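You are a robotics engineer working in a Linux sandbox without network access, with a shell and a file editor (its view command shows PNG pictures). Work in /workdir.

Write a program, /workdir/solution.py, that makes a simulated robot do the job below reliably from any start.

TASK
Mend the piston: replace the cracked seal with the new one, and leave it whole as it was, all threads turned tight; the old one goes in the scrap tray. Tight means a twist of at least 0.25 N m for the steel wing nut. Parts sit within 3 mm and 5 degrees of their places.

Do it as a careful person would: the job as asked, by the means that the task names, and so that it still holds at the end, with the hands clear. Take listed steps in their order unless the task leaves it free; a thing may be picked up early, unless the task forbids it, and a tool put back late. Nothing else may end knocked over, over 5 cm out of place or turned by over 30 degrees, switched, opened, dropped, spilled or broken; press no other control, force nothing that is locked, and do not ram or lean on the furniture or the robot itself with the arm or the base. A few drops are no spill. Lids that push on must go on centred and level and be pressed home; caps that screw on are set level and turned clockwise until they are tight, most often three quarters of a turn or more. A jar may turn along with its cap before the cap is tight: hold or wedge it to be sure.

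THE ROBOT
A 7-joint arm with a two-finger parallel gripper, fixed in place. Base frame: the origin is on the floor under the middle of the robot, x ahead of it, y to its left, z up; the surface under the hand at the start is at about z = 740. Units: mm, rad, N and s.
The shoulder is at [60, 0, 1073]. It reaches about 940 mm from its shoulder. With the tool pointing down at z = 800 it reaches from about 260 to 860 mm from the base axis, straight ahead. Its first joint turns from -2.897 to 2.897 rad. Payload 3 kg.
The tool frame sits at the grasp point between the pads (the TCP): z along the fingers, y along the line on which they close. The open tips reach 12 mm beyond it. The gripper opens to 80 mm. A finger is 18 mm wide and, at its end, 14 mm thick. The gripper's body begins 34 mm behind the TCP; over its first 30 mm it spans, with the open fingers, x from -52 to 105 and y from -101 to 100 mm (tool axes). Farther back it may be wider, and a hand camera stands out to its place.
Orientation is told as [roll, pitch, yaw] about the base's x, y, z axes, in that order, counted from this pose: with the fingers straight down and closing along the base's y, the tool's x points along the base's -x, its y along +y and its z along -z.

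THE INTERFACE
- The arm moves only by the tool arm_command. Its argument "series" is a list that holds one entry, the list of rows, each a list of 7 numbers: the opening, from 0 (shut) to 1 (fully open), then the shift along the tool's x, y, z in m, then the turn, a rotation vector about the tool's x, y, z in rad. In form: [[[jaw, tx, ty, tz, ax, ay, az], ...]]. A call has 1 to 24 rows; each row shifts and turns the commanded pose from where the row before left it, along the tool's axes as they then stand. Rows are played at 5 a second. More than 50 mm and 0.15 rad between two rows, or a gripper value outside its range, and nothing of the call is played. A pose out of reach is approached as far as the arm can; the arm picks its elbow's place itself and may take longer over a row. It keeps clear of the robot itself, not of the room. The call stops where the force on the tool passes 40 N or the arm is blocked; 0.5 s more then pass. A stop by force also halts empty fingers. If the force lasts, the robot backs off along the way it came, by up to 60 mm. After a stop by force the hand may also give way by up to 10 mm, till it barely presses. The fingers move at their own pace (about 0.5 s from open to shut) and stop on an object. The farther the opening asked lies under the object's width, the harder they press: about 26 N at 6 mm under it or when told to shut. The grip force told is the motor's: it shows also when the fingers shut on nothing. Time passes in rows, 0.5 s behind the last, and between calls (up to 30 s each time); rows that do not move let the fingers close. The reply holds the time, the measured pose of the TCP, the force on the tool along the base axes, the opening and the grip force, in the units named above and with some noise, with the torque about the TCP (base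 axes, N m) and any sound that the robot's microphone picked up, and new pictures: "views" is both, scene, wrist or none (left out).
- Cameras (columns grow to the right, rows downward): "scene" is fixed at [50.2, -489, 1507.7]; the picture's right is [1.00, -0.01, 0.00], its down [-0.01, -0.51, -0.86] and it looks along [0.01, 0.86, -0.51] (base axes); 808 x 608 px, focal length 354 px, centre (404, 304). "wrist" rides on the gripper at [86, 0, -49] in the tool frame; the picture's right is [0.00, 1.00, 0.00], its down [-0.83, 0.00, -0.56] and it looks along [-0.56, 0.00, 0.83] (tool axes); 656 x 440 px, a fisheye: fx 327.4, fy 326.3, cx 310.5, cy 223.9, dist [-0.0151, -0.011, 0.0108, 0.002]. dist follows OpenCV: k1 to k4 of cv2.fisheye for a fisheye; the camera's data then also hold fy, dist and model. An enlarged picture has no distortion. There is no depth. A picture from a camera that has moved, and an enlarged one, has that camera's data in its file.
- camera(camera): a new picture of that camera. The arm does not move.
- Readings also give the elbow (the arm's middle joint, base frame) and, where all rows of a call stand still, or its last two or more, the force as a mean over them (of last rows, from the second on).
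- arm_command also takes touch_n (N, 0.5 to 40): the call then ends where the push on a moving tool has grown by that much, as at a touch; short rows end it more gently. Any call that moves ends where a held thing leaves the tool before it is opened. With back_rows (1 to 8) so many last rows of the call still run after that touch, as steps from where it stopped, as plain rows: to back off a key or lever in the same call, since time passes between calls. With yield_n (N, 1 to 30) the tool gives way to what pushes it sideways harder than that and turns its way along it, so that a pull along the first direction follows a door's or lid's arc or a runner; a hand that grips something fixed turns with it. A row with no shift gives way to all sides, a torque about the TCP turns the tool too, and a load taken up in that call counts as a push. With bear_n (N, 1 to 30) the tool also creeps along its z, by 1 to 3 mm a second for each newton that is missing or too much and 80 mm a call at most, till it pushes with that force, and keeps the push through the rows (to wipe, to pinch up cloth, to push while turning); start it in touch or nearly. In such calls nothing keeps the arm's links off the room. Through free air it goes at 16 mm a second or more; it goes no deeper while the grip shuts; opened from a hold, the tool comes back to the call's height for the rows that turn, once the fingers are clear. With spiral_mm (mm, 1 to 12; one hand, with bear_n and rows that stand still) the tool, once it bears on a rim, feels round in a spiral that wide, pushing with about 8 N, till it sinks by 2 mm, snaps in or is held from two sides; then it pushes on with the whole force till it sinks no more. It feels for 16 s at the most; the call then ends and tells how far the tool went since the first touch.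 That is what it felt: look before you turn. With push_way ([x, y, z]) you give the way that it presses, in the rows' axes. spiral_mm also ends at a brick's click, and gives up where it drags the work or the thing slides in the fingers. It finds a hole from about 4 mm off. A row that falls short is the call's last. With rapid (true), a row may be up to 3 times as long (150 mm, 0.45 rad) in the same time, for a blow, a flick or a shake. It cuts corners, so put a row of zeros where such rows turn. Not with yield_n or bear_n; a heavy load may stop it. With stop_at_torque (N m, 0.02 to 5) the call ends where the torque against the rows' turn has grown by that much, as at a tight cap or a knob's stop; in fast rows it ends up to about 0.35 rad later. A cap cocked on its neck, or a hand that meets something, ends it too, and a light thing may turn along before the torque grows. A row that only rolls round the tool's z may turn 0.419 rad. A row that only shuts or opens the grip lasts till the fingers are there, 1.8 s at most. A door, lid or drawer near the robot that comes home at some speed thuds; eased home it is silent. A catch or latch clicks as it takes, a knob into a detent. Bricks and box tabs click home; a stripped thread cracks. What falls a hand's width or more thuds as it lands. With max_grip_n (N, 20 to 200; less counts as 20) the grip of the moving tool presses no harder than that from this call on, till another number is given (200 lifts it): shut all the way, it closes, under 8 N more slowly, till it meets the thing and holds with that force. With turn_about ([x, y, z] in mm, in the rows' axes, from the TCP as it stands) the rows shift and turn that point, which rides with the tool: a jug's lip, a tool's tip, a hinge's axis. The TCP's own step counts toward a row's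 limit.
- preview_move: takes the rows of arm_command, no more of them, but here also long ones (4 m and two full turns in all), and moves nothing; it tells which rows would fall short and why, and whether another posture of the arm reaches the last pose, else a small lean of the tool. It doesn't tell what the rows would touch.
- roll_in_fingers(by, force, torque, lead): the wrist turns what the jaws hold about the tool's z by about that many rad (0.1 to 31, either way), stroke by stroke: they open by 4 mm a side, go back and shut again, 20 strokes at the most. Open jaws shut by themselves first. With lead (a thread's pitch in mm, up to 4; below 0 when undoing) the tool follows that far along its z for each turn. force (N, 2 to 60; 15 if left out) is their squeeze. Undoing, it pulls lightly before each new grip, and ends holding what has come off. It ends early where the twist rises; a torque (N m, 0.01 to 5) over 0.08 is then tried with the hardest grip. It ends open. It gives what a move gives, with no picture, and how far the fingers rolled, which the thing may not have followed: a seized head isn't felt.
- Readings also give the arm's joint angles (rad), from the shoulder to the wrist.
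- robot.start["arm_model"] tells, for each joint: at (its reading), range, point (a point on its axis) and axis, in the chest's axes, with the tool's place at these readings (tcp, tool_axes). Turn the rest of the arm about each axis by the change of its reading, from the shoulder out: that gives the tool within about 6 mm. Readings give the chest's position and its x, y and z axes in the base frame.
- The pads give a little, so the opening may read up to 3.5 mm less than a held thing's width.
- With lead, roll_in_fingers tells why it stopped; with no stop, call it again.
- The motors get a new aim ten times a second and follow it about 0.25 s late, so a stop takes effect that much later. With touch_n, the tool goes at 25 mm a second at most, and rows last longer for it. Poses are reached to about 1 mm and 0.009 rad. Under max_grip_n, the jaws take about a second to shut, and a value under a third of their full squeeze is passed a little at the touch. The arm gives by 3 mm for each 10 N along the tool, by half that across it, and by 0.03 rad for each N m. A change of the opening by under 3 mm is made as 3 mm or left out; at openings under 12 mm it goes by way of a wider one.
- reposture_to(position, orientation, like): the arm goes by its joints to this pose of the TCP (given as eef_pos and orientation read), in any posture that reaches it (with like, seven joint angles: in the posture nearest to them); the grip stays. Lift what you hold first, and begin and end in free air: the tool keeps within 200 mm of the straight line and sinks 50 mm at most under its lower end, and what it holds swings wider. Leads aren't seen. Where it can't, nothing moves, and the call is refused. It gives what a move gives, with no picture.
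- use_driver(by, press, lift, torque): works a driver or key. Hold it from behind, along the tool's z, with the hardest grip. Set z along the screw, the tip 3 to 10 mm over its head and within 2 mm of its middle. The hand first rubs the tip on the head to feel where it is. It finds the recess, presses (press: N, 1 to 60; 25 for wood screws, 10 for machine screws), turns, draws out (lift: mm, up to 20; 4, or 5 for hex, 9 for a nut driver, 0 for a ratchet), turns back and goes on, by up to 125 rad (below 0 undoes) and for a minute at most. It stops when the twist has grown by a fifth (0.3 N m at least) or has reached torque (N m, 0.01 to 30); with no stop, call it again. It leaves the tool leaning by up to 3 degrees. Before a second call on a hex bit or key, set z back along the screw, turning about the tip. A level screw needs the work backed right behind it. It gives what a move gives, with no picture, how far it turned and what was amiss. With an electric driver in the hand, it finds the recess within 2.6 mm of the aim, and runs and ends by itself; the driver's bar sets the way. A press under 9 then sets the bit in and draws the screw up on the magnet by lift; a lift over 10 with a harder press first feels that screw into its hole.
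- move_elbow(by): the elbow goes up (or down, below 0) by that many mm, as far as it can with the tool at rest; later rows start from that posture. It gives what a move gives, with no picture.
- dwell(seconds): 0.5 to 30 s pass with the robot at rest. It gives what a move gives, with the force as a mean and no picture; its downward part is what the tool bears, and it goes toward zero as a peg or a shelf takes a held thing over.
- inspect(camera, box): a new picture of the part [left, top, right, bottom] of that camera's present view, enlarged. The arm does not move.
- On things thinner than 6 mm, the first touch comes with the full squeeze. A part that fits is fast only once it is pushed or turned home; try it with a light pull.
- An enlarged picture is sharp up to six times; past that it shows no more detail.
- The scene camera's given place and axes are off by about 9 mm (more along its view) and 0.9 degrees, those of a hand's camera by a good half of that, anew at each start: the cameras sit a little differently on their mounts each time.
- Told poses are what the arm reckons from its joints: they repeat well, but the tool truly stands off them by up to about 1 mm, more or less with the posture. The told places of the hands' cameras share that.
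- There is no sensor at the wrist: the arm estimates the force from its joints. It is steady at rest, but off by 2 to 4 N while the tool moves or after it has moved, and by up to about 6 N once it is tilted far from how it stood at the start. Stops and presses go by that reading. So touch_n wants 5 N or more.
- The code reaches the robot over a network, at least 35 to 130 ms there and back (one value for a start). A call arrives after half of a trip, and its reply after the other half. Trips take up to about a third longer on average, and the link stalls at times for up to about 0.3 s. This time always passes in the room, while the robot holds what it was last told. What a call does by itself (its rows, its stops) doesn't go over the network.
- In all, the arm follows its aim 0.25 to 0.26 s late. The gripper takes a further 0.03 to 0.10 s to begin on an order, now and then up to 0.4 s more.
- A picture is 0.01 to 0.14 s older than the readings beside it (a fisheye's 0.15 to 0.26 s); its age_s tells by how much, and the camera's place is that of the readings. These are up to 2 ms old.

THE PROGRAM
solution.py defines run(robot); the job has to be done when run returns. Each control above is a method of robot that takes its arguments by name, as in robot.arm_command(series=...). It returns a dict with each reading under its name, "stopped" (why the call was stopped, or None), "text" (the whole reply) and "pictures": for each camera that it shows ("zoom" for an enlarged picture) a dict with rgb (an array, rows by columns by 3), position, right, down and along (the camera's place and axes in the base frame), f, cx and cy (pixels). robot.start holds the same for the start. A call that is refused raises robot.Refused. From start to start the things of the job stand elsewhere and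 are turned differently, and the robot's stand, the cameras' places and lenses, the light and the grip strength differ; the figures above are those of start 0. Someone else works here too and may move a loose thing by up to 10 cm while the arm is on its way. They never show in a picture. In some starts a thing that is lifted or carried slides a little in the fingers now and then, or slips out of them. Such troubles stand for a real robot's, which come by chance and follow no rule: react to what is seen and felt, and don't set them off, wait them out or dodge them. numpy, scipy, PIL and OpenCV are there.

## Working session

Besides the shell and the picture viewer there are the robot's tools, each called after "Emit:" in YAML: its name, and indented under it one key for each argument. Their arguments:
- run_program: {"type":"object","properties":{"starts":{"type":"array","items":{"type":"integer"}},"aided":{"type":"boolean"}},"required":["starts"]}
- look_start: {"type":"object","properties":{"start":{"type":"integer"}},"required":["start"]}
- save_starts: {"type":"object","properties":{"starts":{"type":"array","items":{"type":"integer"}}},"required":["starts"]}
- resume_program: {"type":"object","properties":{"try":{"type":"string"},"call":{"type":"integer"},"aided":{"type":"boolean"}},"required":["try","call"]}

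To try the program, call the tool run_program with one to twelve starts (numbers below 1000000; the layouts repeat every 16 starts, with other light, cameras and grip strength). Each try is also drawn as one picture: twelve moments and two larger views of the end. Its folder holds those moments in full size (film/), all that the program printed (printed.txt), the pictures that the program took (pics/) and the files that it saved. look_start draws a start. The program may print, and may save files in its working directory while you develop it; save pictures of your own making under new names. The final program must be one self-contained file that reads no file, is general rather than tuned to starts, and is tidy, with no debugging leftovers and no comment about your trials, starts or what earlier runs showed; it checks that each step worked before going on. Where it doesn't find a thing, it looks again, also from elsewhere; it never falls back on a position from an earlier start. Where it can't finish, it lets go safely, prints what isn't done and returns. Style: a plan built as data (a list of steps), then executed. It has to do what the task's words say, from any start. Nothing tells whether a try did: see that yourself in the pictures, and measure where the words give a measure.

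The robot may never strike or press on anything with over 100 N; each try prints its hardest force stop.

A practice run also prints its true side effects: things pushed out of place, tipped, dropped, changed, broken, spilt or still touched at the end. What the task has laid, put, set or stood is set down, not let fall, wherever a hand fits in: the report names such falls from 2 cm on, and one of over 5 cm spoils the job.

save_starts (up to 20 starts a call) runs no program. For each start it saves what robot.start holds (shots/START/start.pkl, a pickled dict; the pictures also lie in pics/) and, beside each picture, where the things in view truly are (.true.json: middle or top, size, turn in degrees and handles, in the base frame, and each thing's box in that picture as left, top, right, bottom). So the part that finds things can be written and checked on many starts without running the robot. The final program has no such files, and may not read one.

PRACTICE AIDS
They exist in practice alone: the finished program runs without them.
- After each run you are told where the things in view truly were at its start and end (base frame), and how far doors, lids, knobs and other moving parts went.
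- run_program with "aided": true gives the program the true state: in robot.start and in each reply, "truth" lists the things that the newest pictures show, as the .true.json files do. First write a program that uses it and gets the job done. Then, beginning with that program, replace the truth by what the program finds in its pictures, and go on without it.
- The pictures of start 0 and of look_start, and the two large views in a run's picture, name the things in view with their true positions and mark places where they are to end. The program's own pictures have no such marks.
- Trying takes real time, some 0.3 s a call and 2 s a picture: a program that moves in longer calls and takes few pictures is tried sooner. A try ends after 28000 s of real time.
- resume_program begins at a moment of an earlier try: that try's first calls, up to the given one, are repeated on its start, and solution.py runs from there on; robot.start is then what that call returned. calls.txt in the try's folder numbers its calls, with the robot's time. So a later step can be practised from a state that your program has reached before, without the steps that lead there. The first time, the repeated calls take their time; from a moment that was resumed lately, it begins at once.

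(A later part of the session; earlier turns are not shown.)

```bash
cd /workdir; grep "match\|PRINT\|touch_n" runs/025_start13/log.txt | grep -v "tilt 0.0 share 0.[0-3]" | cut -c1-150 | head -50; tail -22 runs/025_start13/log.txt | cut -c1-170
```

```text
 249.9   match 004_nut [ 614.79 -342.77  748.35] yaw -35.3 tilt 90.1 share 0.73 moved [ 6.79 -4.74 -2.9 ] cpu 3.1
 259.9       #15 8 {'touch_n': 8} [596.9, -369.0, 759.9] [-0.005, -0.003, 0.952] F [-3.4, -0.3, 5.6] Tz 0.02 o 29.6 
 267.9   match 006_nut [ 612.83 -346.39  756.78] yaw -37.6 tilt 121.8 share 0.81 moved [ -1.97 -17.6    5.53] cpu 3.2
 279.7   match 007_nut [ 613.02 -346.54  756.75] yaw -34.6 tilt 122.0 share 0.79 moved [ 0.19 -0.15 -0.03] cpu 0.4
 282.2       #28 9 {'touch_n': 8} [603.3, -359.3, 754.9] [0.0, -0.38, 0.908] F [0.7, -0.6, 1.5] Tz 0.08 o 73.6 
 288.8   match 008_nut [-15.83   0.02   4.14] yaw -90.7 tilt 80.7 share 0.76 moved [-1.28  0.02  9.41] cpu 2.5
 288.8 PRINT tilt 122 roll -0.04 lean [ 0.3  -0.23  0.  ] o 48.8 tip in hand [ 1.44 -0.15  6.97] [ 0.99 -0.01  0.16]
 295.7       #35 8 {'touch_n': 6.0} [617.9, -361.5, 763.0] [-0.262, 0.159, 1.763] F [-1.5, -2.6, 3.5] Tz 0.19 o 48.8 
 306.3   match 010_nut [ 615.28 -346.79  750.32] yaw 14.5 tilt 89.4 share 0.76 moved [ -0.79 -14.18  -0.93] cpu 3.0
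 315.1       #45 8 {'touch_n': 8} [623.5, -378.5, 759.5] [0.004, -0.004, -1.325] F [-2.1, -0.5, 6.8] Tz 0.02 o 29.6 
 322.2   match 012_nut [ 616.02 -350.14  756.6 ] yaw 12.3 tilt 122.0 share 0.81 moved [  0.74 -17.32   5.35] cpu 2.9
 334.5   match 013_nut [ 616.32 -349.27  756.74] yaw 11.7 tilt 121.3 share 0.79 moved [0.3  0.87 0.13] cpu 0.4
 337.0       #58 8 {'touch_n': 8} [619.3, -364.2, 755.2] [-0.005, -0.381, 1.777] F [-2.0, -1.7, -0.3] Tz -0.02 o 73.6 
 343.9   match 014_nut [-14.04  -0.13   3.48] yaw -89.4 tilt 80.2 share 0.80 moved [ 0.12 -0.13  8.41] cpu 2.6
 343.9 PRINT tilt 121 roll -0.01 lean [ 0.37  0.08 -0.  ] o 48.8 tip in hand [3.21 0.01 6.45] [0.99 0.01 0.17]
 351.4       #65 8 {'touch_n': 6.0} [629.5, -356.1, 762.6] [0.248, 0.162, 2.717] F [-2.2, -2.4, 2.3] Tz 0.16 o 48.8 ['stopped in row 8: the force on t
 364.6   match 016_nut [ 617.36 -350.22  750.77] yaw 63.4 tilt 90.0 share 0.70 moved [  0.28 -12.92  -0.49] cpu 3.0
 372.9       #76 8 {'touch_n': 8} [645.5, -364.6, 759.9] [-0.002, -0.002, -0.461] F [-1.1, -1.4, 5.3] Tz 0.06 o 30.0 
 378.9   match 018_nut [ 620.5  -351.59  756.27] yaw 64.5 tilt 122.0 share 0.77 moved [  3.14 -15.34   5.01] cpu 3.1
 393.7   match 019_nut [ 619.83 -351.13  756.75] yaw 64.6 tilt 121.5 share 0.81 moved [-0.66  0.46  0.48] cpu 0.5
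 396.3       #90 8 {'touch_n': 8} [634.3, -358.7, 754.9] [0.0, -0.379, 2.701] F [-0.8, -0.8, 3.4] Tz -0.03 o 74.0 
 403.2   match 020_nut [-15.2    0.08   4.03] yaw -90.7 tilt 80.5 share 0.79 moved [0.35 0.08 9.45] cpu 2.6
 403.2 PRINT tilt 121 roll 0.02 lean [ 0.16  0.34 -0.  ] o 48.8 tip in hand [ 2.06 -0.11  6.91] [ 0.99 -0.01  0.16]
 409.3       #97 8 {'touch_n': 6.0} [633.6, -359.2, 762.5] [-0.251, 0.153, 2.658] F [-0.9, -2.1, 4.2] Tz 0.07 o 48.8 
 421.9   match 022_nut [ 619.94 -352.82  751.94] yaw 66.0 tilt 89.7 share 0.69 moved [ -1.32 -15.13   0.69] cpu 2.8
 429.6       #108 8 {'touch_n': 8} [649.2, -366.5, 760.0] [-0.002, -0.005, -0.426] F [-3.7, -1.9, 5.4] Tz -0.06 o 29.6 
 435.8   match 024_nut [ 623.84 -353.1   756.62] yaw 64.9 tilt 122.2 share 0.73 moved [  3.91 -14.25   5.36] cpu 3.0
 450.5   match 025_nut [ 623.84 -352.48  756.53] yaw 65.3 tilt 121.5 share 0.78 moved [-0.    0.62 -0.09] cpu 0.5
 453.1       #122 8 {'touch_n': 8} [637.6, -358.7, 754.9] [0.0, -0.379, 2.698] F [-2.1, -0.2, 1.2] Tz -0.1 o 73.6 
 459.4   match 026_nut [-14.43   0.25   3.61] yaw -91.2 tilt 81.0 share 0.77 moved [-0.06  0.25  8.5 ] cpu 2.4
 459.4 PRINT tilt 121 roll 0.02 lean [ 0.16  0.34 -0.  ] o 48.8 tip in hand [ 2.84 -0.12  6.35] [ 0.99 -0.02  0.16]
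 466.3       #129 8 {'touch_n': 6.0} [628.7, -366.7, 761.9] [0.234, 0.159, 1.843] F [-2.1, -1.4, 2.5] Tz -0.04 o 48.8 
 477.4   match 028_nut [ 625.42 -353.59  750.95] yaw 13.2 tilt 89.3 share 0.65 moved [  1.44 -13.78  -0.3 ] cpu 3.1
 486.4       #139 8 {'touch_n': 8} [633.1, -383.4, 760.0] [0.0, -0.002, -1.337] F [-2.5, -0.9, 0.3] Tz 0.07 o 29.6 ['stopped in row 8: the force on th
 494.0   match 030_nut [ 625.24 -357.29  756.84] yaw 14.3 tilt 121.9 share 0.83 moved [ -0.18 -17.67   5.58] cpu 2.9
 506.4   match 031_nut [ 625.39 -356.55  756.6 ] yaw 14.4 tilt 121.5 share 0.78 moved [ 0.15  0.74 -0.24] cpu 0.4
 508.9       #152 9 {'touch_n': 8} [629.4, -371.0, 754.7] [0.0, -0.375, 1.824] F [-0.2, 1.8, 3.9] Tz 0.01 o 73.6 
 516.1   match 032_nut [-15.2    0.13   3.84] yaw -90.5 tilt 80.6 share 0.81 moved [-0.56  0.13  9.15] cpu 2.5
 516.1 PRINT tilt 121 roll -0.01 lean [ 0.37  0.09 -0.  ] o 48.8 tip in hand [ 2.07 -0.04  6.69] [ 0.99 -0.01  0.16]
 523.6       #159 8 {'touch_n': 6.0} [616.7, -368.0, 763.0] [-0.26, 0.159, 0.883] F [-1.6, -1.9, 1.4] Tz 0.15 o 48.8 ['stopped in row 8: the force on 
 533.2   match 034_nut [ 625.27 -357.55  747.34] yaw -36.6 tilt 88.9 share 0.70 moved [ -1.25 -14.11  -3.92] cpu 2.5
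 542.3       #169 8 {'touch_n': 8} [607.2, -383.2, 759.7] [-0.003, 0.005, 0.922] F [-3.4, -2.0, 0.9] Tz -0.07 o 29.6 ['stopped in row 8: the force on 
 550.9   match 036_nut [ 623.01 -360.72  756.66] yaw -37.9 tilt 121.9 share 0.79 moved [ -2.26 -17.15   5.41] cpu 3.2
 562.4   match 037_nut [ 623.29 -361.08  756.78] yaw -36.5 tilt 121.8 share 0.80 moved [ 0.29 -0.36  0.11] cpu 0.5
 565.0       #182 8 {'touch_n': 8} [613.2, -373.7, 754.9] [-0.002, -0.381, 0.901] F [-1.7, -1.9, 4.9] Tz 0.26 o 74.0 
 571.4   match 038_nut [-14.74   0.11   4.07] yaw -90.3 tilt 80.0 share 0.80 moved [-0.23  0.11  8.97] cpu 2.7
 571.4 PRINT tilt 122 roll -0.03 lean [ 0.3  -0.24  0.  ] o 48.8 tip in hand [2.49 0.   7.1 ] [ 0.98 -0.01  0.17]
 578.5       #189 8 {'touch_n': 6.0} [607.0, -361.7, 762.9] [0.253, 0.169, 0.045] F [-1.4, -0.6, 1.1] Tz 0.13 o 48.8 ['stopped in row 8: the force on 
 587.0   match 040_nut [ 620.38 -360.82  751.35] yaw -87.8 tilt 90.5 share 0.76 moved [ -0.42 -14.85   0.1 ] cpu 3.4
 596.2       #199 8 {'touch_n': 8} [589.2, -361.8, 759.8] [0.0, -0.004, 0.033] F [-2.7, -0.8, 4.7] Tz 0.14 o 30.0 
 687.2   roomiest none
 687.2   roomiest none
 687.2   roomiest none
 687.2   roomiest none
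 687.2   roomiest none
 687.2   roomiest none
 687.2   roomiest [608.72 -35.04 779.26] [ 0.2  -0.24  1.1   0.  ] room 22.0
 687.2       TRUE steel wing nut [606.0, -37.0, 917.0] -77.0 33
 687.2       #250 10  [610.7, -35.8, 920.7] [-0.042, 1.133, 0.166] F [-2.0, -0.4, 1.3] Tz -0.16 o 48.8 
 690.1       TRUE steel wing nut [606.0, -36.0, 817.0] -77.0 33
 690.1       #251 5  [610.8, -35.3, 820.0] [-0.042, 1.131, 0.168] F [-1.8, -0.5, 1.1] Tz -0.19 o 48.8 
 691.6       TRUE steel wing nut [606.0, -37.0, 816.0] -77.0 33
 692.7   match 052_nut [-15.09   0.45   3.94] yaw -91.2 tilt 81.9 share 0.74 moved [-0.85  0.04  9.19] cpu 2.6
 692.7   check_grip [-15.09   0.45   3.94] axis [989.57 -25.74 141.74]
 692.7 set_down   
 692.7       TRUE steel wing nut [606.0, -36.0, 772.0] -77.0 33
 692.7       #254 11 {'touch_n': 6.0} [610.4, -35.4, 775.9] [-0.042, 1.133, 0.168] F [-2.2, -0.1, 0.8] Tz -0.08 o 48.8 
 698.3       TRUE steel wing nut [619.0, -33.0, 754.0] -76.0 0
 698.3       #255 1  [610.4, -35.3, 776.1] [-0.058, 1.126, 0.154] F [-2.0, -0.6, 0.4] Tz -0.16 o 58.8 
 699.2       #256 4  [610.3, -35.9, 820.5] [-0.058, 1.126, 0.154] F [-2.1, 0.2, 0.7] Tz -0.1 o 58.8 
 701.7   match 053_nut [618.67 -32.81 740.6 ] yaw 103.8 tilt 0.0 share 0.82 moved [14.67  3.19  0.32] cpu 0.8
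 701.7 END
```

```bash
cd /workdir; ls; ls dev src; wc -l src/*.py; cat dev/build.sh; cat dev/hook.py
```

```text
dev
pics
runs
shots
solution.py
src
start0
dev:
base.py
build.sh
cal1.pkl
calib0.py
calib1.py
calib2.py
calib3.py
e1.py
e2.py
e3.py
e4.py
e5.py
e6.py
e7.py
e8.py
ed.py
h.py
hook.py
lg.sh
m1.py
mm.py
mounts.pkl
slips.py
t1.py
t10.py
t11.py
t12.py
t13.py
t14.py
t15.py
t16.py
t17.py
t18.py
t19.py
t2.py
t3.py
t4.py
t5.py
t6.py
t7.py
t8.py
t9.py
x_lay.py
x_lie.py
x_lie0.py
x_nut.py
x_sp.py
x_state.py

src:
a_head.py
b_shapes.py
c_vision.py
d_arm.py
e_bench.py
f_scene.py
g_job.py
h_plan.py
  144 src/a_head.py
  245 src/b_shapes.py
  161 src/c_vision.py
  164 src/d_arm.py
   94 src/e_bench.py
  219 src/f_scene.py
  334 src/g_job.py
   50 src/h_plan.py
 1411 total
#!/bin/bash
cd /workdir; cat src/*.py > /tmp/clean.py
if [ "$1" = final ]; then cp /tmp/clean.py solution.py; else cat /tmp/clean.py dev/hook.py $1 > solution.py; fi
python3 -c "exec(open('/workdir/solution.py').read().replace(\"open('log.txt', 'a')\",'None'))" && wc -l /tmp/clean.py


# ======== dev hook
import pickle, time, builtins, traceback
np.set_printoptions(suppress=True, linewidth=220, precision=2)
_L = open('log.txt', 'a'); _S = dict(n=0, job=None, truth={})
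def log(*a):
    j = _S['job']; builtins.print('%6.1f' % (j.arm.reading['t'] if j else 0), *a, file=_L, flush=True)
def print(*a):
    builtins.print(*a); log('PRINT', *a)
def tilt_of(pose): return norm(swing(pose[:3, 2], UP))
def _ps(p):
    return 'None' if p is None else f"{p[:3,3]} yaw {np.degrees(yaw_of(p)):.1f} tilt {np.degrees(tilt_of(p)):.1f}"
def _overlay(view, camera, shape, pose, screens=()):
    ic = inv(camera); pts, t = visible_edges(shape, ic @ pose, view, [(b, ic @ p) for b, p in screens])
    im = view.picture['rgb'][..., ::-1].copy()
    if len(pts):
        px, n = view.project(carry(ic @ pose, pts), t @ (ic @ pose)[:3, :3].T); sc = view.focal[0] / (ic @ pose)[2, 3]
        off, r = view.nearest_edges(px, n, max(.4 * sc, 1.5))
        for q, o, rr in zip(px, off, r): cv2.circle(im, tuple((q * 16).astype(int)), 22, (0, 255, 0) if rr > .2 and abs(o) < max(.3 * sc, 1) else (255, 0, 255), -1, cv2.LINE_AA, 4)
    return im
def _shname(shape):
    for n, s in (('cup', CUP), ('nut', NUT.shape), ('follower', FOLLOWER.shape), ('tray', TRAY.shape)):
        if s is shape: return n
    return 'piston'
_match = match
def match(shape, view, camera, guesses, shifts, step, spread, screens=()):
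    t = time.process_time(); pose, share = _match(shape, view, camera, guesses, shifts, step, spread, screens); t = time.process_time() - t
    _S['n'] += 1; n = '%03d_%s' % (_S['n'], _shname(shape))
    log('  match', n, _ps(pose), 'share %.2f' % share, 'moved', pose[:3, 3] - guesses[0][:3, 3], 'cpu %.1f' % t)
    im = _overlay(view, camera, shape, pose, screens); cv2.putText(im, n + ' %.2f' % share, (5, 25), 0, .8, (255, 255, 0), 2)
    cv2.imwrite('m' + n + '.jpg', im)
    j = _S['job']
    pickle.dump(dict(picture={k: v for k, v in view.picture.items() if k != 'rgb'}, png=cv2.imencode('.png', view.picture['rgb'])[1], tool=view.tool, camera=camera, guesses=guesses, pose=pose, opening=j.arm.opening, piston=j.piston, stack=[p.name for p in j.stack], truth=_S['truth']), open('m' + n + '.pkl', 'wb'))
    return pose, share
_take = Bench.take_in
def take_in(self, view, camera, screens):
    _take(self, view, camera, screens); _S['n'] += 1
    im = np.clip(np.exp(self.tint) * 128, 0, 255).astype(np.uint8)[..., ::-1].copy(); im[~self.seen] //= 6
    im[self.bare] = im[self.bare] * .6 + np.array([100, 0, 0])
    cv2.drawContours(im, cv2.findContours(self.top, cv2.RETR_LIST, cv2.CHAIN_APPROX_NONE)[0], -1, (0, 255, 255), 1)
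    im = np.vstack([im[::-1, ::-1], np.zeros((440 - im.shape[0], im.shape[1], 3), np.uint8)])
    cv2.imwrite('w%03d.jpg' % _S['n'], np.hstack([view.picture['rgb'][..., ::-1], im])); log('  wide', _S['n'], view.tool[:3, 3])
    pickle.dump(dict(picture={k: v for k, v in view.picture.items() if k != 'rgb'}, png=cv2.imencode('.png', view.picture['rgb'])[1], tool=view.tool, camera=camera, opening=_S['job'].arm.opening), open('w%03d.pkl' % _S['n'], 'wb'))
Bench.take_in = take_in
def _wrap(cls, name, show=None):
    f = getattr(cls, name)
    def g(self, *a, **k):
        if show is None: log(name, *[getattr(x, 'name', '') for x in a])
        r = f(self, *a, **k)
        if show: log('  ' + name, show(self, a, r))
        return r
    setattr(cls, name, g)
for _n in ('pick_up', 'take_off', 'set_down', 'grasp', 'unscrew', 'put_on', 'seated', 'recover', 'bring_over'): _wrap(Job, _n)
_mt = lambda e: np.r_[e.mount[:3, 3], 1000 * turn_of(e.mount @ inv(e._m0))]
_wrap(Eye, 'align_on_fingers', lambda s, a, r: _mt(s)); _wrap(Eye, 'align_on', lambda s, a, r: f'{_mt(s)} {_ps(r)}')
_wrap(Scene, 'roomiest', lambda s, a, r: 'none' if r[0] is None else f'{r[0][:3,3]} {np.hstack(yaw_and_lean(r[0]))} room {r[1]:.1f}')
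_wrap(Scene, 'free_spot', lambda s, a, r: r); _wrap(Bench, 'spots', lambda s, a, r: f'{a[0]} {[p[:2].round().tolist() for p in r]}')
_wrap(Scene, 'check_grip', lambda s, a, r: f'{s.in_hand[:3,3]} axis {s.in_hand[:3,2]*1000}'); _wrap(Scene, 'has_colour', lambda s, a, r: r) if 0 else 0
_wrap(Arm, 'twist', lambda s, a, r: '%.2f' % r)
_adjust = adjust
def adjust(sightings, *a):
    x, found = _adjust(sightings, *a)
    if len(sightings) > 1:
        log('  adjust', x, found)
        pickle.dump([dict(picture=v.picture, tool=v.tool) for _, v, _ in sightings], open('cal%d.pkl' % len(sightings), 'wb'))
    return x, found
class _Robot:
    def __init__(s, r): s._r = r; s.start = r.start; s.Refused = r.Refused; s.calls = 0
    def __getattr__(s, n):
        f = getattr(s._r, n)
        def g(**k):
            r = f(**k); s.calls += 1
            t = r.get('truth')
            if t:
                t = t['things'] if isinstance(t, dict) else t
                for x in t:
                    if 'centre' in x:
                        v = (x['centre'], x['yaw'], x['tilt'])
                        if _S['truth'].get(x['name']) != v: log('      TRUE', x['name'], *v)
                        _S['truth'][x['name']] = v
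            if n == 'arm_command':
                extra = [l for l in r['text'].split('\n') if l.split(':')[0] not in ('t', 'eef_pos', 'orientation', 'wrist_force', 'ft_torque', 'opening', 'grasp_force', 'joint angles', 'elbow', 'chest position', 'chest axes', 'mean force', "joints allow a turn about the tool's z of")]
                log('      #%d' % s.calls, len(k['series'][0]), {a: b for a, b in k.items() if a != 'series'} or '', r['eef_pos'], r['orientation'], 'F', r['wrist_force'], 'Tz', r['ft_torque'][2], 'o', r['opening'], [e[:110] for e in extra] or '')
            return r
        return g
_init = Scene.__init__
def _i(self, arm):
    _init(self, arm); _S['job'] = self; self.eye._m0 = self.eye.mount
Scene.__init__ = _i
_attempt = attempt
def attempt(job, action, things=(), goes=12):
    log('=== STEP', action.__name__, *[getattr(t, 'name', '') for t in things]); return _attempt(job, action, things, goes)
_run = run
def run(robot):
    try: _run(_Robot(robot))
    except Exception: log(traceback.format_exc()); raise
    log('END')
```

```bash
cd /workdir; cat src/a_head.py src/b_shapes.py src/c_vision.py
```

```text
"""Replace the cracked seal of a pump piston that stands in a bench clamp.

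The wing nut and the follower are set aside, the cracked seal goes in the scrap
tray, and the new seal, the follower and the nut go back on the rod.  Things are
found by colour in a plan view of the bench and then measured by fitting their
outlines to enlarged pictures of the wrist camera.  Units: mm, rad, N.
"""
from dataclasses import dataclass, replace
from functools import cached_property, lru_cache
from itertools import product

import cv2
import numpy as np
from numpy.linalg import inv, norm
from scipy.spatial.transform import Rotation


class Trouble(Exception):
    """A step did not go as meant; it can be tried again."""


class Slip(Trouble):
    def __init__(self, part):
        super().__init__(f"the {part.name} slipped out of the fingers")
        self.part = part


# ---------------------------------------------------------------- geometry

UP = np.array([0.0, 0.0, 1.0])
FINGERS_DOWN = np.diag([-1.0, 1.0, -1.0])
SHOULDER = np.array([60.0, 0.0, 1073.0])
MID_YAW = np.pi / 4         # hand's yaw, from the arm's bearing, with the last joint in mid range
YAW_SWING = 2.6             # usable turn to either side of that


def frame(place=(0, 0, 0), axes=None):
    pose = np.eye(4)
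    pose[:3, 3] = place
    if axes is not None:
        pose[:3, :3] = axes
    return pose


def turn(vector):
    return Rotation.from_rotvec(vector).as_matrix()


def turn_of(pose):
    return Rotation.from_matrix(pose[:3, :3]).as_rotvec()


def carry(pose, points):
    return points @ pose[:3, :3].T + pose[:3, 3]


def shifted(pose, by):
    return frame(pose[:3, 3] + by, pose[:3, :3])


def raised(pose, by):
    return shifted(pose, by * UP)


def spun(pose, about, angle):
    """The pose turned about the plumb line through a place."""
    return frame(about + turn(angle * UP) @ (pose[:3, 3] - about), turn(angle * UP) @ pose[:3, :3])


def nudged(pose, change):
    """The pose shifted by change[:3] and turned about its own origin by change[3:]."""
    return frame(pose[:3, 3] + change[:3], turn(change[3:6]) @ pose[:3, :3])


def unit(vectors):
    return vectors / np.maximum(norm(vectors, axis=-1, keepdims=True), 1e-9)


def heading(angle):
    return np.array([np.cos(angle), np.sin(angle), 0.0])


def wrap(angle, period=2 * np.pi):
    return (angle + period / 2) % period - period / 2


def apart(a, b):
    """Distance in plan."""
    return norm(np.asarray(a)[..., :2] - np.asarray(b)[..., :2], axis=-1)


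def bearing(place):
    return np.arctan2(place[1] - SHOULDER[1], place[0] - SHOULDER[0])


def swing(a, b):
    """The shortest rotation vector that takes direction a to direction b."""
    across = np.cross(a, b)
    return unit(across) * np.arctan2(norm(across), a @ b)


def yaw_of(pose):
    return np.arctan2(pose[1, 0], pose[0, 0])


def fallen(pose):
    return pose[2, 2] < 0.98


def tool_pose(place, yaw, lean=(0, 0, 0)):
    return frame(place, turn(lean) @ turn(yaw * UP) @ FINGERS_DOWN)


def yaw_and_lean(tool):
    """The inverse of tool_pose, with the yaw counted as the last joint reaches it."""
    lean = swing(-UP, tool[:3, 2])
    middle = bearing(tool[:3, 3]) + MID_YAW
    return middle + wrap(yaw_of(turn(-lean) @ tool[:3, :3] @ FINGERS_DOWN) - middle), lean


def in_reach(tool):
    flange = tool[:3, 3] - 207 * tool[:3, 2] - SHOULDER
    wrist = flange - 88 * unit(flange - (flange @ tool[:3, 2]) * tool[:3, 2])
    twist = yaw_and_lean(tool)[0] - bearing(tool[:3, 3]) - MID_YAW
    outward = tool[:3, 2] @ heading(bearing(tool[:3, 3]))
    return norm(wrist) < 708 and apart(tool[:3, 3], SHOULDER) > 270 and abs(twist) < YAW_SWING and outward < 0.5


def way(start, goal, pace, twist):
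    """Tool poses from start to goal in even steps, round the robot and within the last joint's range."""
    a, b = (np.r_[bearing(pose[:3, 3]), apart(pose[:3, 3], SHOULDER), pose[2, 3], np.hstack(yaw_and_lean(pose))]
            for pose in (start, goal))
    length = norm((b - a)[:3] * [max(a[1], b[1]), 1, 1])
    count = int(np.ceil(max(length / pace, (abs(b[3] - a[3]) + norm(b[4:] - a[4:])) / twist, 1) - 1e-6))
    return [tool_pose([*(SHOULDER + radius * heading(angle))[:2], z], yaw, lean)
            for angle, radius, z, yaw, *lean in np.linspace(a, b, count + 1)[1:]]


def grid(*spans):
    """All combinations of values from -span to span, for each (span, step)."""
    axes = [np.arange(-np.floor(span / step), np.floor(span / step) + 1) * step for span, step in spans]
    return np.stack(np.meshgrid(*axes, indexing="ij"), -1).reshape(-1, len(spans))


# ------------------------------------------------------------------ shapes

class Shape:
    """A rigid thing: outlines (r, z) turned about z, straight edges, solid blocks and a pair of wings."""

    CELL, FLOOR = 0.1, -60.0    # of the (r, z) sections

    def __init__(self, outlines=(), wires=(), blocks=(), wing=None, spacing=1.5):
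        self.outlines = [np.array(outline, float) for outline in outlines]
        self.blocks = np.array(blocks, float).reshape(-1, 2, 3)
        self.wing = None if wing is None else np.array(wing, float)
        self.wires = list(wires)
        self.spacing = spacing
        if wing is not None:
            for side, face in product((-1, 1), (-WING_HALF, WING_HALF)):
                corners = [(side * x, face, z) for x, z in wing]
                self.wires += zip(corners, corners[1:])

    def _section(self, outlines):
        mask = np.zeros((1400, 320), np.uint8)
        for outline in outlines:
            cv2.fillPoly(mask, [np.round((outline - [0, self.FLOOR]) / self.CELL).astype(np.int32)], 1)
        return cv2.erode(mask, np.ones((7, 7), np.uint8)) > 0

    @cached_property
    def _sections(self):
        return self._section(self.outlines), self._section([] if self.wing is None else [self.wing])

    def _solid(self, points):
        """Whether each point lies within an outline or a wing."""
        x, y, z = np.moveaxis(points, -1, 0)
        body, wing = self._sections
        row = np.clip((z - self.FLOOR) / self.CELL + 0.5, 0, body.shape[0] - 1).astype(int)
        radius, span = (np.minimum(r / self.CELL + 0.5, body.shape[1] - 1).astype(int)
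                        for r in (np.hypot(x, y), abs(x)))
        return body[row, radius] | wing[row, span] & (abs(y) < WING_HALF)

    def distance(self, points):
        """From each point to the nearest block."""
        points = points[..., None, :]
        beyond = np.maximum(np.maximum(self.blocks[:, 0] - points, points - self.blocks[:, 1]), 0)
        return norm(beyond, axis=-1).min(-1)

    def hides(self, eye, points, margin=0.0):
        """Whether the thing, with its blocks grown by the margin, lies between the eye and each point."""
        rate = 1 / (points - eye + 1e-9)
        hidden = np.zeros(len(points), bool)
        for low, high in self.blocks:
            a, b = (low - margin - eye) * rate, (high + margin - eye) * rate
            hidden |= np.maximum(np.minimum(a, b).max(1), 0) < np.minimum(np.maximum(a, b).min(1), 1)
        if self.outlines:
            steps = 0.6 + 0.2 * np.arange(110)[:, None] ** 1.3
            hidden |= self._solid(points[:, None] + unit(eye - points)[:, None] * steps).any(1)
        return hidden

    def _along(self, a, b):
        a, b = np.array(a, float), np.array(b, float)
        count = max(1, round(norm(b - a) / self.spacing))
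        return a + np.outer((np.arange(count) + 0.5) / count, b - a), np.tile(unit(b - a), (count, 1))

    def _ring(self, radius, z):
        angle = np.linspace(0, 2 * np.pi, round(2 * np.pi * radius / self.spacing), endpoint=False)
        outward = np.column_stack([np.cos(angle), np.sin(angle), 0 * angle])
        return radius * outward + z * UP, np.cross(UP, outward)

    def _corners(self, sharp):
        """The outlines' sharp or blunt corners, each with the directions of the two sides that meet there."""
        for outline in self.outlines:
            sides = unit(np.roll(outline, -1, 0) - outline)
            for corner, before, after in zip(outline, np.roll(sides, 1, 0), sides):
                if corner[0] > 0 and (before @ after < 0.76) == sharp:
                    yield corner, before, after

    @cached_property
    def creases(self):
        """Points on the sharp edges, and the edges' directions there."""
        pieces = [self._along(a, b) for a, b in self.wires]
        pieces += [self._ring(*corner) for corner, _, _ in self._corners(sharp=True)]
        return [np.vstack(column) for column in zip(*pieces)]

    @cached_property
    def skin(self):
        """Points on all edges, sharp or blunt."""
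        return np.vstack([self.creases[0], *(self._ring(*corner)[0] for corner, _, _ in self._corners(sharp=False))])

    @cached_property
    def ball(self):
        """The middle and the radius of a ball that holds the thing."""
        middle = (self.skin.min(0) + self.skin.max(0)) / 2
        return middle, norm(self.skin - middle, axis=1).max()

    def lowest(self, pose):
        return carry(pose, self.skin)[:, 2].min()

    def stood_on(self, place, axes):
        """The pose with these axes in which the thing rests on a place, with its middle over it."""
        pose = frame(axes=axes)
        return shifted(pose, place - [*carry(pose, self.ball[0])[:2], self.lowest(pose)])

    def edges(self, eye):
        """The sharp edges and the contours of the round faces, as seen from this place."""
        pieces = [self.creases]
        for corner, *sides in self._corners(sharp=False):
            points, tangents = self._ring(*corner)
            outward, sight = np.cross(tangents, UP), eye - points
            facing = [((dz * outward - dr * UP) * sight).sum(1) > 0 for dr, dz in sides]
            pieces.append((points[facing[0] != facing[1]], tangents[facing[0] != facing[1]]))
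        for outline in self.outlines:
            for (r0, z0), (r1, z1) in zip(outline, outline[1:]):
                if z1 - z0 < 2:
                    continue
                cosine = (r0 + (r1 - r0) * (eye[2] - z0) / (z1 - z0)) / max(np.hypot(*eye[:2]), 1e-6)
                for side in (-1, 1) if abs(cosine) < 1 else ():
                    outward = heading(np.arctan2(eye[1], eye[0]) + side * np.arccos(cosine))
                    pieces.append(self._along(r0 * outward + z0 * UP, r1 * outward + z1 * UP))
        return [np.vstack(column) for column in zip(*pieces)]


def lifted(outline, by):
    return [(r, z + by) for r, z in outline]


def rectangle(half_x, half_y, z, corner=13.0):
    """The four sides as wires, without the rounded corners."""
    x, y = half_x - corner, half_y - corner
    return ([((-x, s * half_y, z), (x, s * half_y, z)) for s in (-1, 1)]
            + [((s * half_x, -y, z), (s * half_x, y, z)) for s in (-1, 1)])


def mirrored(blocks):
    """The blocks and their mirror images across y = 0."""
    return list(blocks) + [((x0, -y1, z0), (x1, -y0, z1)) for (x0, y0, z0), (x1, y1, z1) in blocks]


def hand(opening, extra=()):
    """The gripper in the tool frame: fingers, body, the box on its flank and the arm's last link."""
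    y = opening / 2
    fingers = [((-9, y, -6), (9, y + 14.5, 12)), ((-9, y + 8, -16), (9, y + 27, -6)),
               ((-9, y + 16, -34), (9, y + 40, -16))]
    return Shape(blocks=mirrored(fingers) + [
        ((-24, -101, -55), (24, 101, -34)), ((-33, -104, -105), (33, 104, -55)),
        ((-52, -20, -95), (-20, 20, -38)), ((-46, -46, -165), (46, 46, -105)),
        ((-32, -90, -165), (32, 0, -105)), *extra])


def pads(opening):
    """The edges of the two finger pads that face the wrist camera."""
    wires = []
    for side in (-1, 1):
        edges = [((8.7, 9.36, -4.9), (8.7, 9.36, 7)), ((8.7, 14.24, -4.9), (8.7, 14.24, 7)),
                 ((8, 0.7, 10.07), (8, 9.5, 10.07)), ((8.7, 0.7, -5.6), (8.7, 9.5, -5.6)),
                 ((-8.7, 0.7, -5.6), (-8.7, 8, -5.6)), ((-8.2, -0.18, -5.6), (-4.5, -0.18, -5.6)),
                 ((7.7, 8.28, -5.6), (-6.7, 8.28, -5.6))]
        wires += [[(x, side * (opening / 2 + y), z) for x, y, z in edge] for edge in edges]
    return Shape(wires=wires, spacing=0.8)


@dataclass(frozen=True, eq=False)
class Thing:
    """Something that stands on the bench; its frame has the origin in the middle of its foot."""
    name: str
    shape: Shape
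    colour: str
    area: tuple             # least and greatest that it covers in a plan view, mm^2
    yaws: int               # headings to try within half a turn

    def standing(self, place):
        return [frame(place, turn(np.pi * k / self.yaws * UP)) for k in range(self.yaws)]


@dataclass(frozen=True)
class Hold:
    """A way to grip a part."""
    height: float           # of the TCP along the part's axis
    width: float            # between the pads
    yaws: tuple = ()        # of the hand from the part's x; none given means any
    offset: float = 0.0     # of the TCP from the part's axis, along the line on which the fingers close
    drag: float = 0.0       # the TCP stands this much farther out, and a closing finger pulls the part to it


@dataclass(frozen=True, eq=False)
class Part(Thing):
    """A part of the piston."""
    seat: float             # height of its foot over the backing plate
    hold: Hold
    other_holds: tuple      # for where the hand has little room
    side_hold: Hold         # for when it has fallen over or leans on something
    falls: tuple            # how it may then lie: its tilt about x, and its roll about its axis

    def lying(self, place):
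        return [self.shape.stood_on(place, turn(yaw * UP) @ turn([tilt, 0, 0]) @ turn(roll * UP))
                for tilt, roll in self.falls for yaw in np.arange(0, 2 * np.pi, 0.22 / np.sin(tilt))]


ANY_TILT = tuple((tilt, 0) for tilt in np.linspace(0.3, 3.14, 11))
WING_HALF = 2.0
WING = [(11, 2.2), (13, 2.2), (24, 15), (24.8, 17.5), (24, 25), (22.5, 27.4), (20, 28.1),
        (12.5, 26.6), (11, 25.2), (8, 14)]
CUP = Shape([[(5.75, 0), (23.3, 0), (27.1, 1.55), (28.35, 4.8), (28.4, 19), (26.85, 19), (22.9, 4), (5.75, 4)]])
NUT = Part("wing nut", Shape([[(5.15, 0), (11, 0), (11, 14), (5.15, 14)]], wing=WING), "steel", (250, 5000), 24,
           seat=34, hold=Hold(14, 22, (0,)),
           other_holds=(Hold(14, 22, (-0.55, -0.3, 0.3, 0.55)), Hold(24, 49, (np.pi / 2,))),
           side_hold=Hold(18, 48), falls=((1.57, 0), (1.57, -0.35), (1.57, 0.35), (2.13, 0)))
FOLLOWER = Part("follower", Shape([[(5.5, 0), (22.85, 0), (22.85, 6), (12, 6), (12, 30), (5.5, 30)]]),
                "orange", (400, 5000), 1, seat=4, hold=Hold(29, 24), other_holds=(),
                side_hold=Hold(22, 24), falls=ANY_TILT)
OLD_SEAL = Part("cracked seal", CUP, "dull", (600, 7000), 1, seat=0, hold=Hold(19, 56.5),
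                other_holds=tuple(Hold(20, 4.5, (), 26 * side, drag * side) for drag in (0, 26) for side in (1, -1)),
                side_hold=Hold(14, 56.5), falls=ANY_TILT)
NEW_SEAL = replace(OLD_SEAL, name="new seal", colour="orange", area=(400, 7000))
TRAY = Thing("scrap tray", Shape(wires=rectangle(64.6, 54.6, 27.5) + rectangle(62.2, 52.2, 27) + rectangle(62.8, 52.8, 0),
                                 blocks=[((-62, -52, 1), (62, 52, 24))], spacing=3.0), "red", (5000, 30000), 12)
TRAY_FLOOR = 4.0

# The piston's frame has the origin on top of the backing plate and x along the nut's wings.
ROD_TOP = 48.0
ROD = [(0, 0), (4.8, 0), (4.8, 47.1), (3.9, ROD_TOP), (0, ROD_TOP)]
PLATE = [(0, -6), (25.95, -6), (25.95, 0), (0, 0)]
PLATE_OVER_BENCH = 76.0
THREAD_PITCH, THREAD_LENGTH = 1.5, 9.0
WING_LEAD = 0.45            # the nut turns this much past whole turns until it is tight
CLAMP = Shape([[(0, -76), (55, -76), (55, -62), (38, -62), (38, -30), (0, -30)]], spacing=4.0)
CLAMP_AREA = (1500, 16000)


@lru_cache(None)
def piston_with(*parts):
    """The rod and the backing plate with these parts on their seats."""
    return Shape([PLATE, ROD] + [lifted(part.shape.outlines[0], part.seat) for part in parts],
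                 wing=lifted(WING, NUT.seat) if NUT in parts else None)


def piston_bounds(*parts):
    """Blocks that hold the clamp and the piston with these parts."""
    blocks = [((-28, -28, -76), (28, 28, 19 if parts else 0)), ((-5, -5, 0), (5, 5, ROD_TOP))]
    blocks += [((-r, -r, 0), (r, r, top)) for part, r, top in ((FOLLOWER, 12, 34), (NUT, 24, 62)) if part in parts]
    return Shape(blocks=blocks)


WRIST = Shape(blocks=[((-55, -75, -280), (145, 75, -158))])     # in a tool frame with x toward the robot
CAMERA_BLOCK = (30, -24, -105), (106, 24, -34)
OVERHANGS = np.array([(106, 0, -34), (-52, 0, -38), (0, 101, -34), (0, -101, -34)])     # first to meet the bench
LOAD_BLOCK = (-30, -30, -16), (30, 30, 34)


# ---------------------------------------------------------------- pictures

SHIFT_AND_YAW = (3, 3, 3, 0, 0, 0.2)            # how far a fit may move a thing that stands upright
SHIFT_AND_TURN = (3, 3, 3, 0.1, 0.1, 0.2)       # and one that has fallen over


class View:
    """One picture of the wrist camera, with the pose that the tool had."""

    def __init__(self, picture, tool):
        self.picture, self.tool = picture, tool
        self.centre = np.array([picture["cx"], picture["cy"]])
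        self.focal = np.array([picture["f"], picture.get("fy", picture["f"])])
        self.size = np.array(picture["rgb"].shape[1::-1])
        self._responses = {}

    def pixels(self, points):
        """Where points, given in the camera's frame, fall in the picture."""
        flat = points[..., :2] / np.maximum(points[..., 2:], 1e-3)
        if self.picture.get("model") == "fisheye":
            radius = np.maximum(norm(flat, axis=-1, keepdims=True), 1e-9)
            angle = np.arctan(radius)
            flat = flat / radius * angle * np.polyval([*self.picture["dist"][::-1], 1], angle ** 2)
        return self.centre + self.focal * flat

    def shows(self, pixels, margin=4):
        return ((pixels > margin) & (pixels < self.size - 1 - margin)).all(-1)

    def project(self, points, tangents):
        """The pixels of edge points and the edges' normals in the picture."""
        pixels = self.pixels(points)
        along = unit(self.pixels(points + 0.01 * tangents) - pixels)
        return pixels, along[:, ::-1] * [-1, 1]

    @cached_property
    def slopes(self):
        tone = cv2.GaussianBlur(16 * np.sqrt(self.picture["rgb"].astype(np.float32) + 4), (0, 0), 1.3)
        return cv2.Sobel(tone, -1, 1, 0) / 8, cv2.Sobel(tone, -1, 0, 1) / 8

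    @staticmethod
    def _contrast(slope_x, slope_y, nx, ny):
        """The change of colour along a normal, and a rating from 0 to 1 as an edge with that normal."""
        across = np.sqrt(((slope_x * nx + slope_y * ny) ** 2).sum(-1))
        along = np.sqrt(((slope_x * ny - slope_y * nx) ** 2).sum(-1))
        clear = np.maximum(across - 2 * along - 0.4, 0)
        return across, clear / (clear + 2)

    def response(self, slack):
        """For eight directions, how clear an edge lies within `slack` pixels of each pixel."""
        if slack not in self._responses:
            disc = cv2.getStructuringElement(cv2.MORPH_ELLIPSE, (2 * slack + 1,) * 2)
            angles = np.arange(8, dtype=np.float32) * np.float32(np.pi / 8)
            ratings = [self._contrast(*self.slopes, np.cos(a), np.sin(a))[1] for a in angles]
            self._responses[slack] = np.pad(
                [cv2.GaussianBlur(cv2.dilate(rating, disc), (0, 0), 0.7 * slack) for rating in ratings],
                ((0, 0), (1, 1), (1, 1)))
        return self._responses[slack]

    def nearest_edges(self, pixels, normals, reach):
        """For each point, the offset along its normal to the best edge within reach, and its rating."""
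        steps = np.arange(-np.ceil(reach) - 0.5, np.ceil(reach) + 0.6, 0.5)
        probe = (pixels[:, None] + steps[:, None] * normals[:, None]).astype(np.float32)
        slopes = [cv2.remap(slope, probe, None, cv2.INTER_LINEAR) for slope in self.slopes]
        across, rating = self._contrast(*slopes, normals[:, :1, None], normals[:, 1:, None])
        before, here, after = across[:, :-2], across[:, 1:-1], across[:, 2:]
        rating = rating[:, 1:-1] * ((here > before) & (here >= after))
        best = np.arange(len(pixels)), (rating * np.exp(-(steps[1:-1] / reach) ** 2)).argmax(1)
        bend = np.minimum((before - 2 * here + after)[best], -1e-6)
        return steps[1:-1][best[1]] + np.clip(0.25 * (before - after)[best] / bend, -0.5, 0.5), rating[best]


def visible_edges(shape, pose, view, screens=()):
    """The shape's edges that the view shows, without doubles; all poses are in the camera's frame."""
    points, tangents = shape.edges(inv(pose)[:3, 3])
    seen = carry(pose, points)
    keep = view.shows(view.pixels(seen)) & (seen[:, 2] > 20)
    for body, place in [*screens, (shape, pose)]:
        keep[keep] = ~body.hides(inv(place)[:3, 3], carry(inv(place), seen[keep]))
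    cells = np.round(seen[keep, :2] / seen[keep, 2:] * pose[2, 3] / (0.6 * shape.spacing))
    keep = np.flatnonzero(keep)[np.sort(np.unique(cells @ [1, 1j], return_index=True)[1])]
    return points[keep], tangents[keep]


def rate_shifts(shape, pose, view, screens, shifts, step):
    """How well the shape's edges agree with the picture under each shift (all in the camera's frame)."""
    points, tangents = visible_edges(shape, pose, view, screens)
    if len(points) < 20:
        return np.zeros(len(shifts))
    some = np.linspace(0, len(points) - 1, min(len(points), 160)).astype(int)
    points = carry(pose, points[some])
    normals = view.project(points, tangents[some] @ pose[:3, :3].T)[1]
    direction = np.round(np.arctan2(normals[:, 1], normals[:, 0]) * 8 / np.pi).astype(int) % 8
    response = view.response(max(1, round(0.45 * step * view.focal[0] / pose[2, 3])))
    ratings = []
    for batch in np.array_split(shifts, 1 + len(shifts) // 4000):
        pixels = np.clip(view.pixels(points + batch[:, None]) + 1.5, 0, view.size + 1).astype(int)
        ratings.append(response[direction, pixels[..., 1], pixels[..., 0]].mean(1))
    return np.concatenate(ratings)


def adjust(sightings, poses, spread, reaches):
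    """Find the parameters x for which the shapes lie best on the pictures' edges.

    sightings holds (shape, view, screens); poses(x) gives each shape's pose in its camera's frame;
    spread is how far each parameter may be off.  Returns x and, for each sighting, the share of
    the shape's edges that was found, which is low too where the shape is mostly hidden.
    """
    spread = np.asarray(spread, float)
    x, free = np.zeros(len(spread)), np.flatnonzero(spread)
    edges = [visible_edges(shape, pose, view, screens)
             for (shape, view, screens), pose in zip(sightings, poses(x))]
    if min(len(points) for points, _ in edges) < 20:
        return x, np.zeros(len(sightings))
    for reach in np.repeat(reaches, 2):
        normal, pull, found = np.diag(spread[free] ** -2.0), -x[free] / spread[free] ** 2, []
        variants = [poses(x + 1e-4 * np.eye(len(x))[k]) for k in free]
        for i, pose in enumerate(poses(x)):
            (shape, view, _), (points, tangents) = sightings[i], edges[i]
            scale = view.focal[0] / pose[2, 3]
            pixels, normals = view.project(carry(pose, points), tangents @ pose[:3, :3].T)
            window = max(reach * scale, 1.5)
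            offset, rating = view.nearest_edges(pixels, normals, window)
            slope = np.column_stack([((view.pixels(carry(other[i], points)) - pixels) * normals).sum(1) / 1e-4
                                     for other in variants])
            weight = rating / (1 + (2.5 * offset / window) ** 2) / (0.6 * window) ** 2
            normal += slope.T @ (weight[:, None] * slope)
            pull += slope.T @ (weight * offset)
            hits = (rating > 0.2) & (abs(offset) < max(0.3 * scale, 1.0))
            found.append(hits.sum() / max(len(hits), 0.4 * len(shape.creases[0])))
        x[free] += np.linalg.solve(normal, pull)
    return x, np.array(found)


def match(shape, view, camera, guesses, spans, step, spread, screens=()):
    """The pose near one of the guesses that explains the view best, and the share of edges found.

    The search runs over a lattice of shifts, `spans` wide along x, y and z, and then over finer and
    finer ones round the best leads; spread is how far shift and turn may change in the last fit.
    """
    into_camera = inv(camera)
    screens = [(body, into_camera @ place) for body, place in screens]
    lattice = grid(*((span / step, 1) for span in spans))
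    on_lattice = np.array(spread) * np.r_[lattice.any(0), 1, 1, 1]

    def fitted(lead, spread, reaches):
        x, found = adjust([(shape, view, screens)], lambda x: [into_camera @ nudged(lead, x)], spread, reaches)
        return nudged(lead, x), found[0]

    while True:
        leads = []
        for guess in guesses:
            ratings = rate_shifts(shape, into_camera @ guess, view, screens, step * lattice @ camera[:3, :3], step)
            for _ in range(2):
                best = ratings.argmax()
                leads.append((ratings[best], shifted(guess, step * lattice[best])))
                ratings[norm(lattice - lattice[best], axis=1) < 1.9] = -1
        leads = [lead for _, lead in sorted(leads, key=lambda lead: -lead[0])[:max(3, len(guesses) // 4)]]
        if step < 1:
            return max((fitted(lead, spread, (0.9, 0.6, 0.4)) for lead in leads), key=lambda fit: fit[1])
        guesses = [fitted(lead, on_lattice, (1.2 * step, 0.7 * step))[0] for lead in leads]
        step /= 2.5
```

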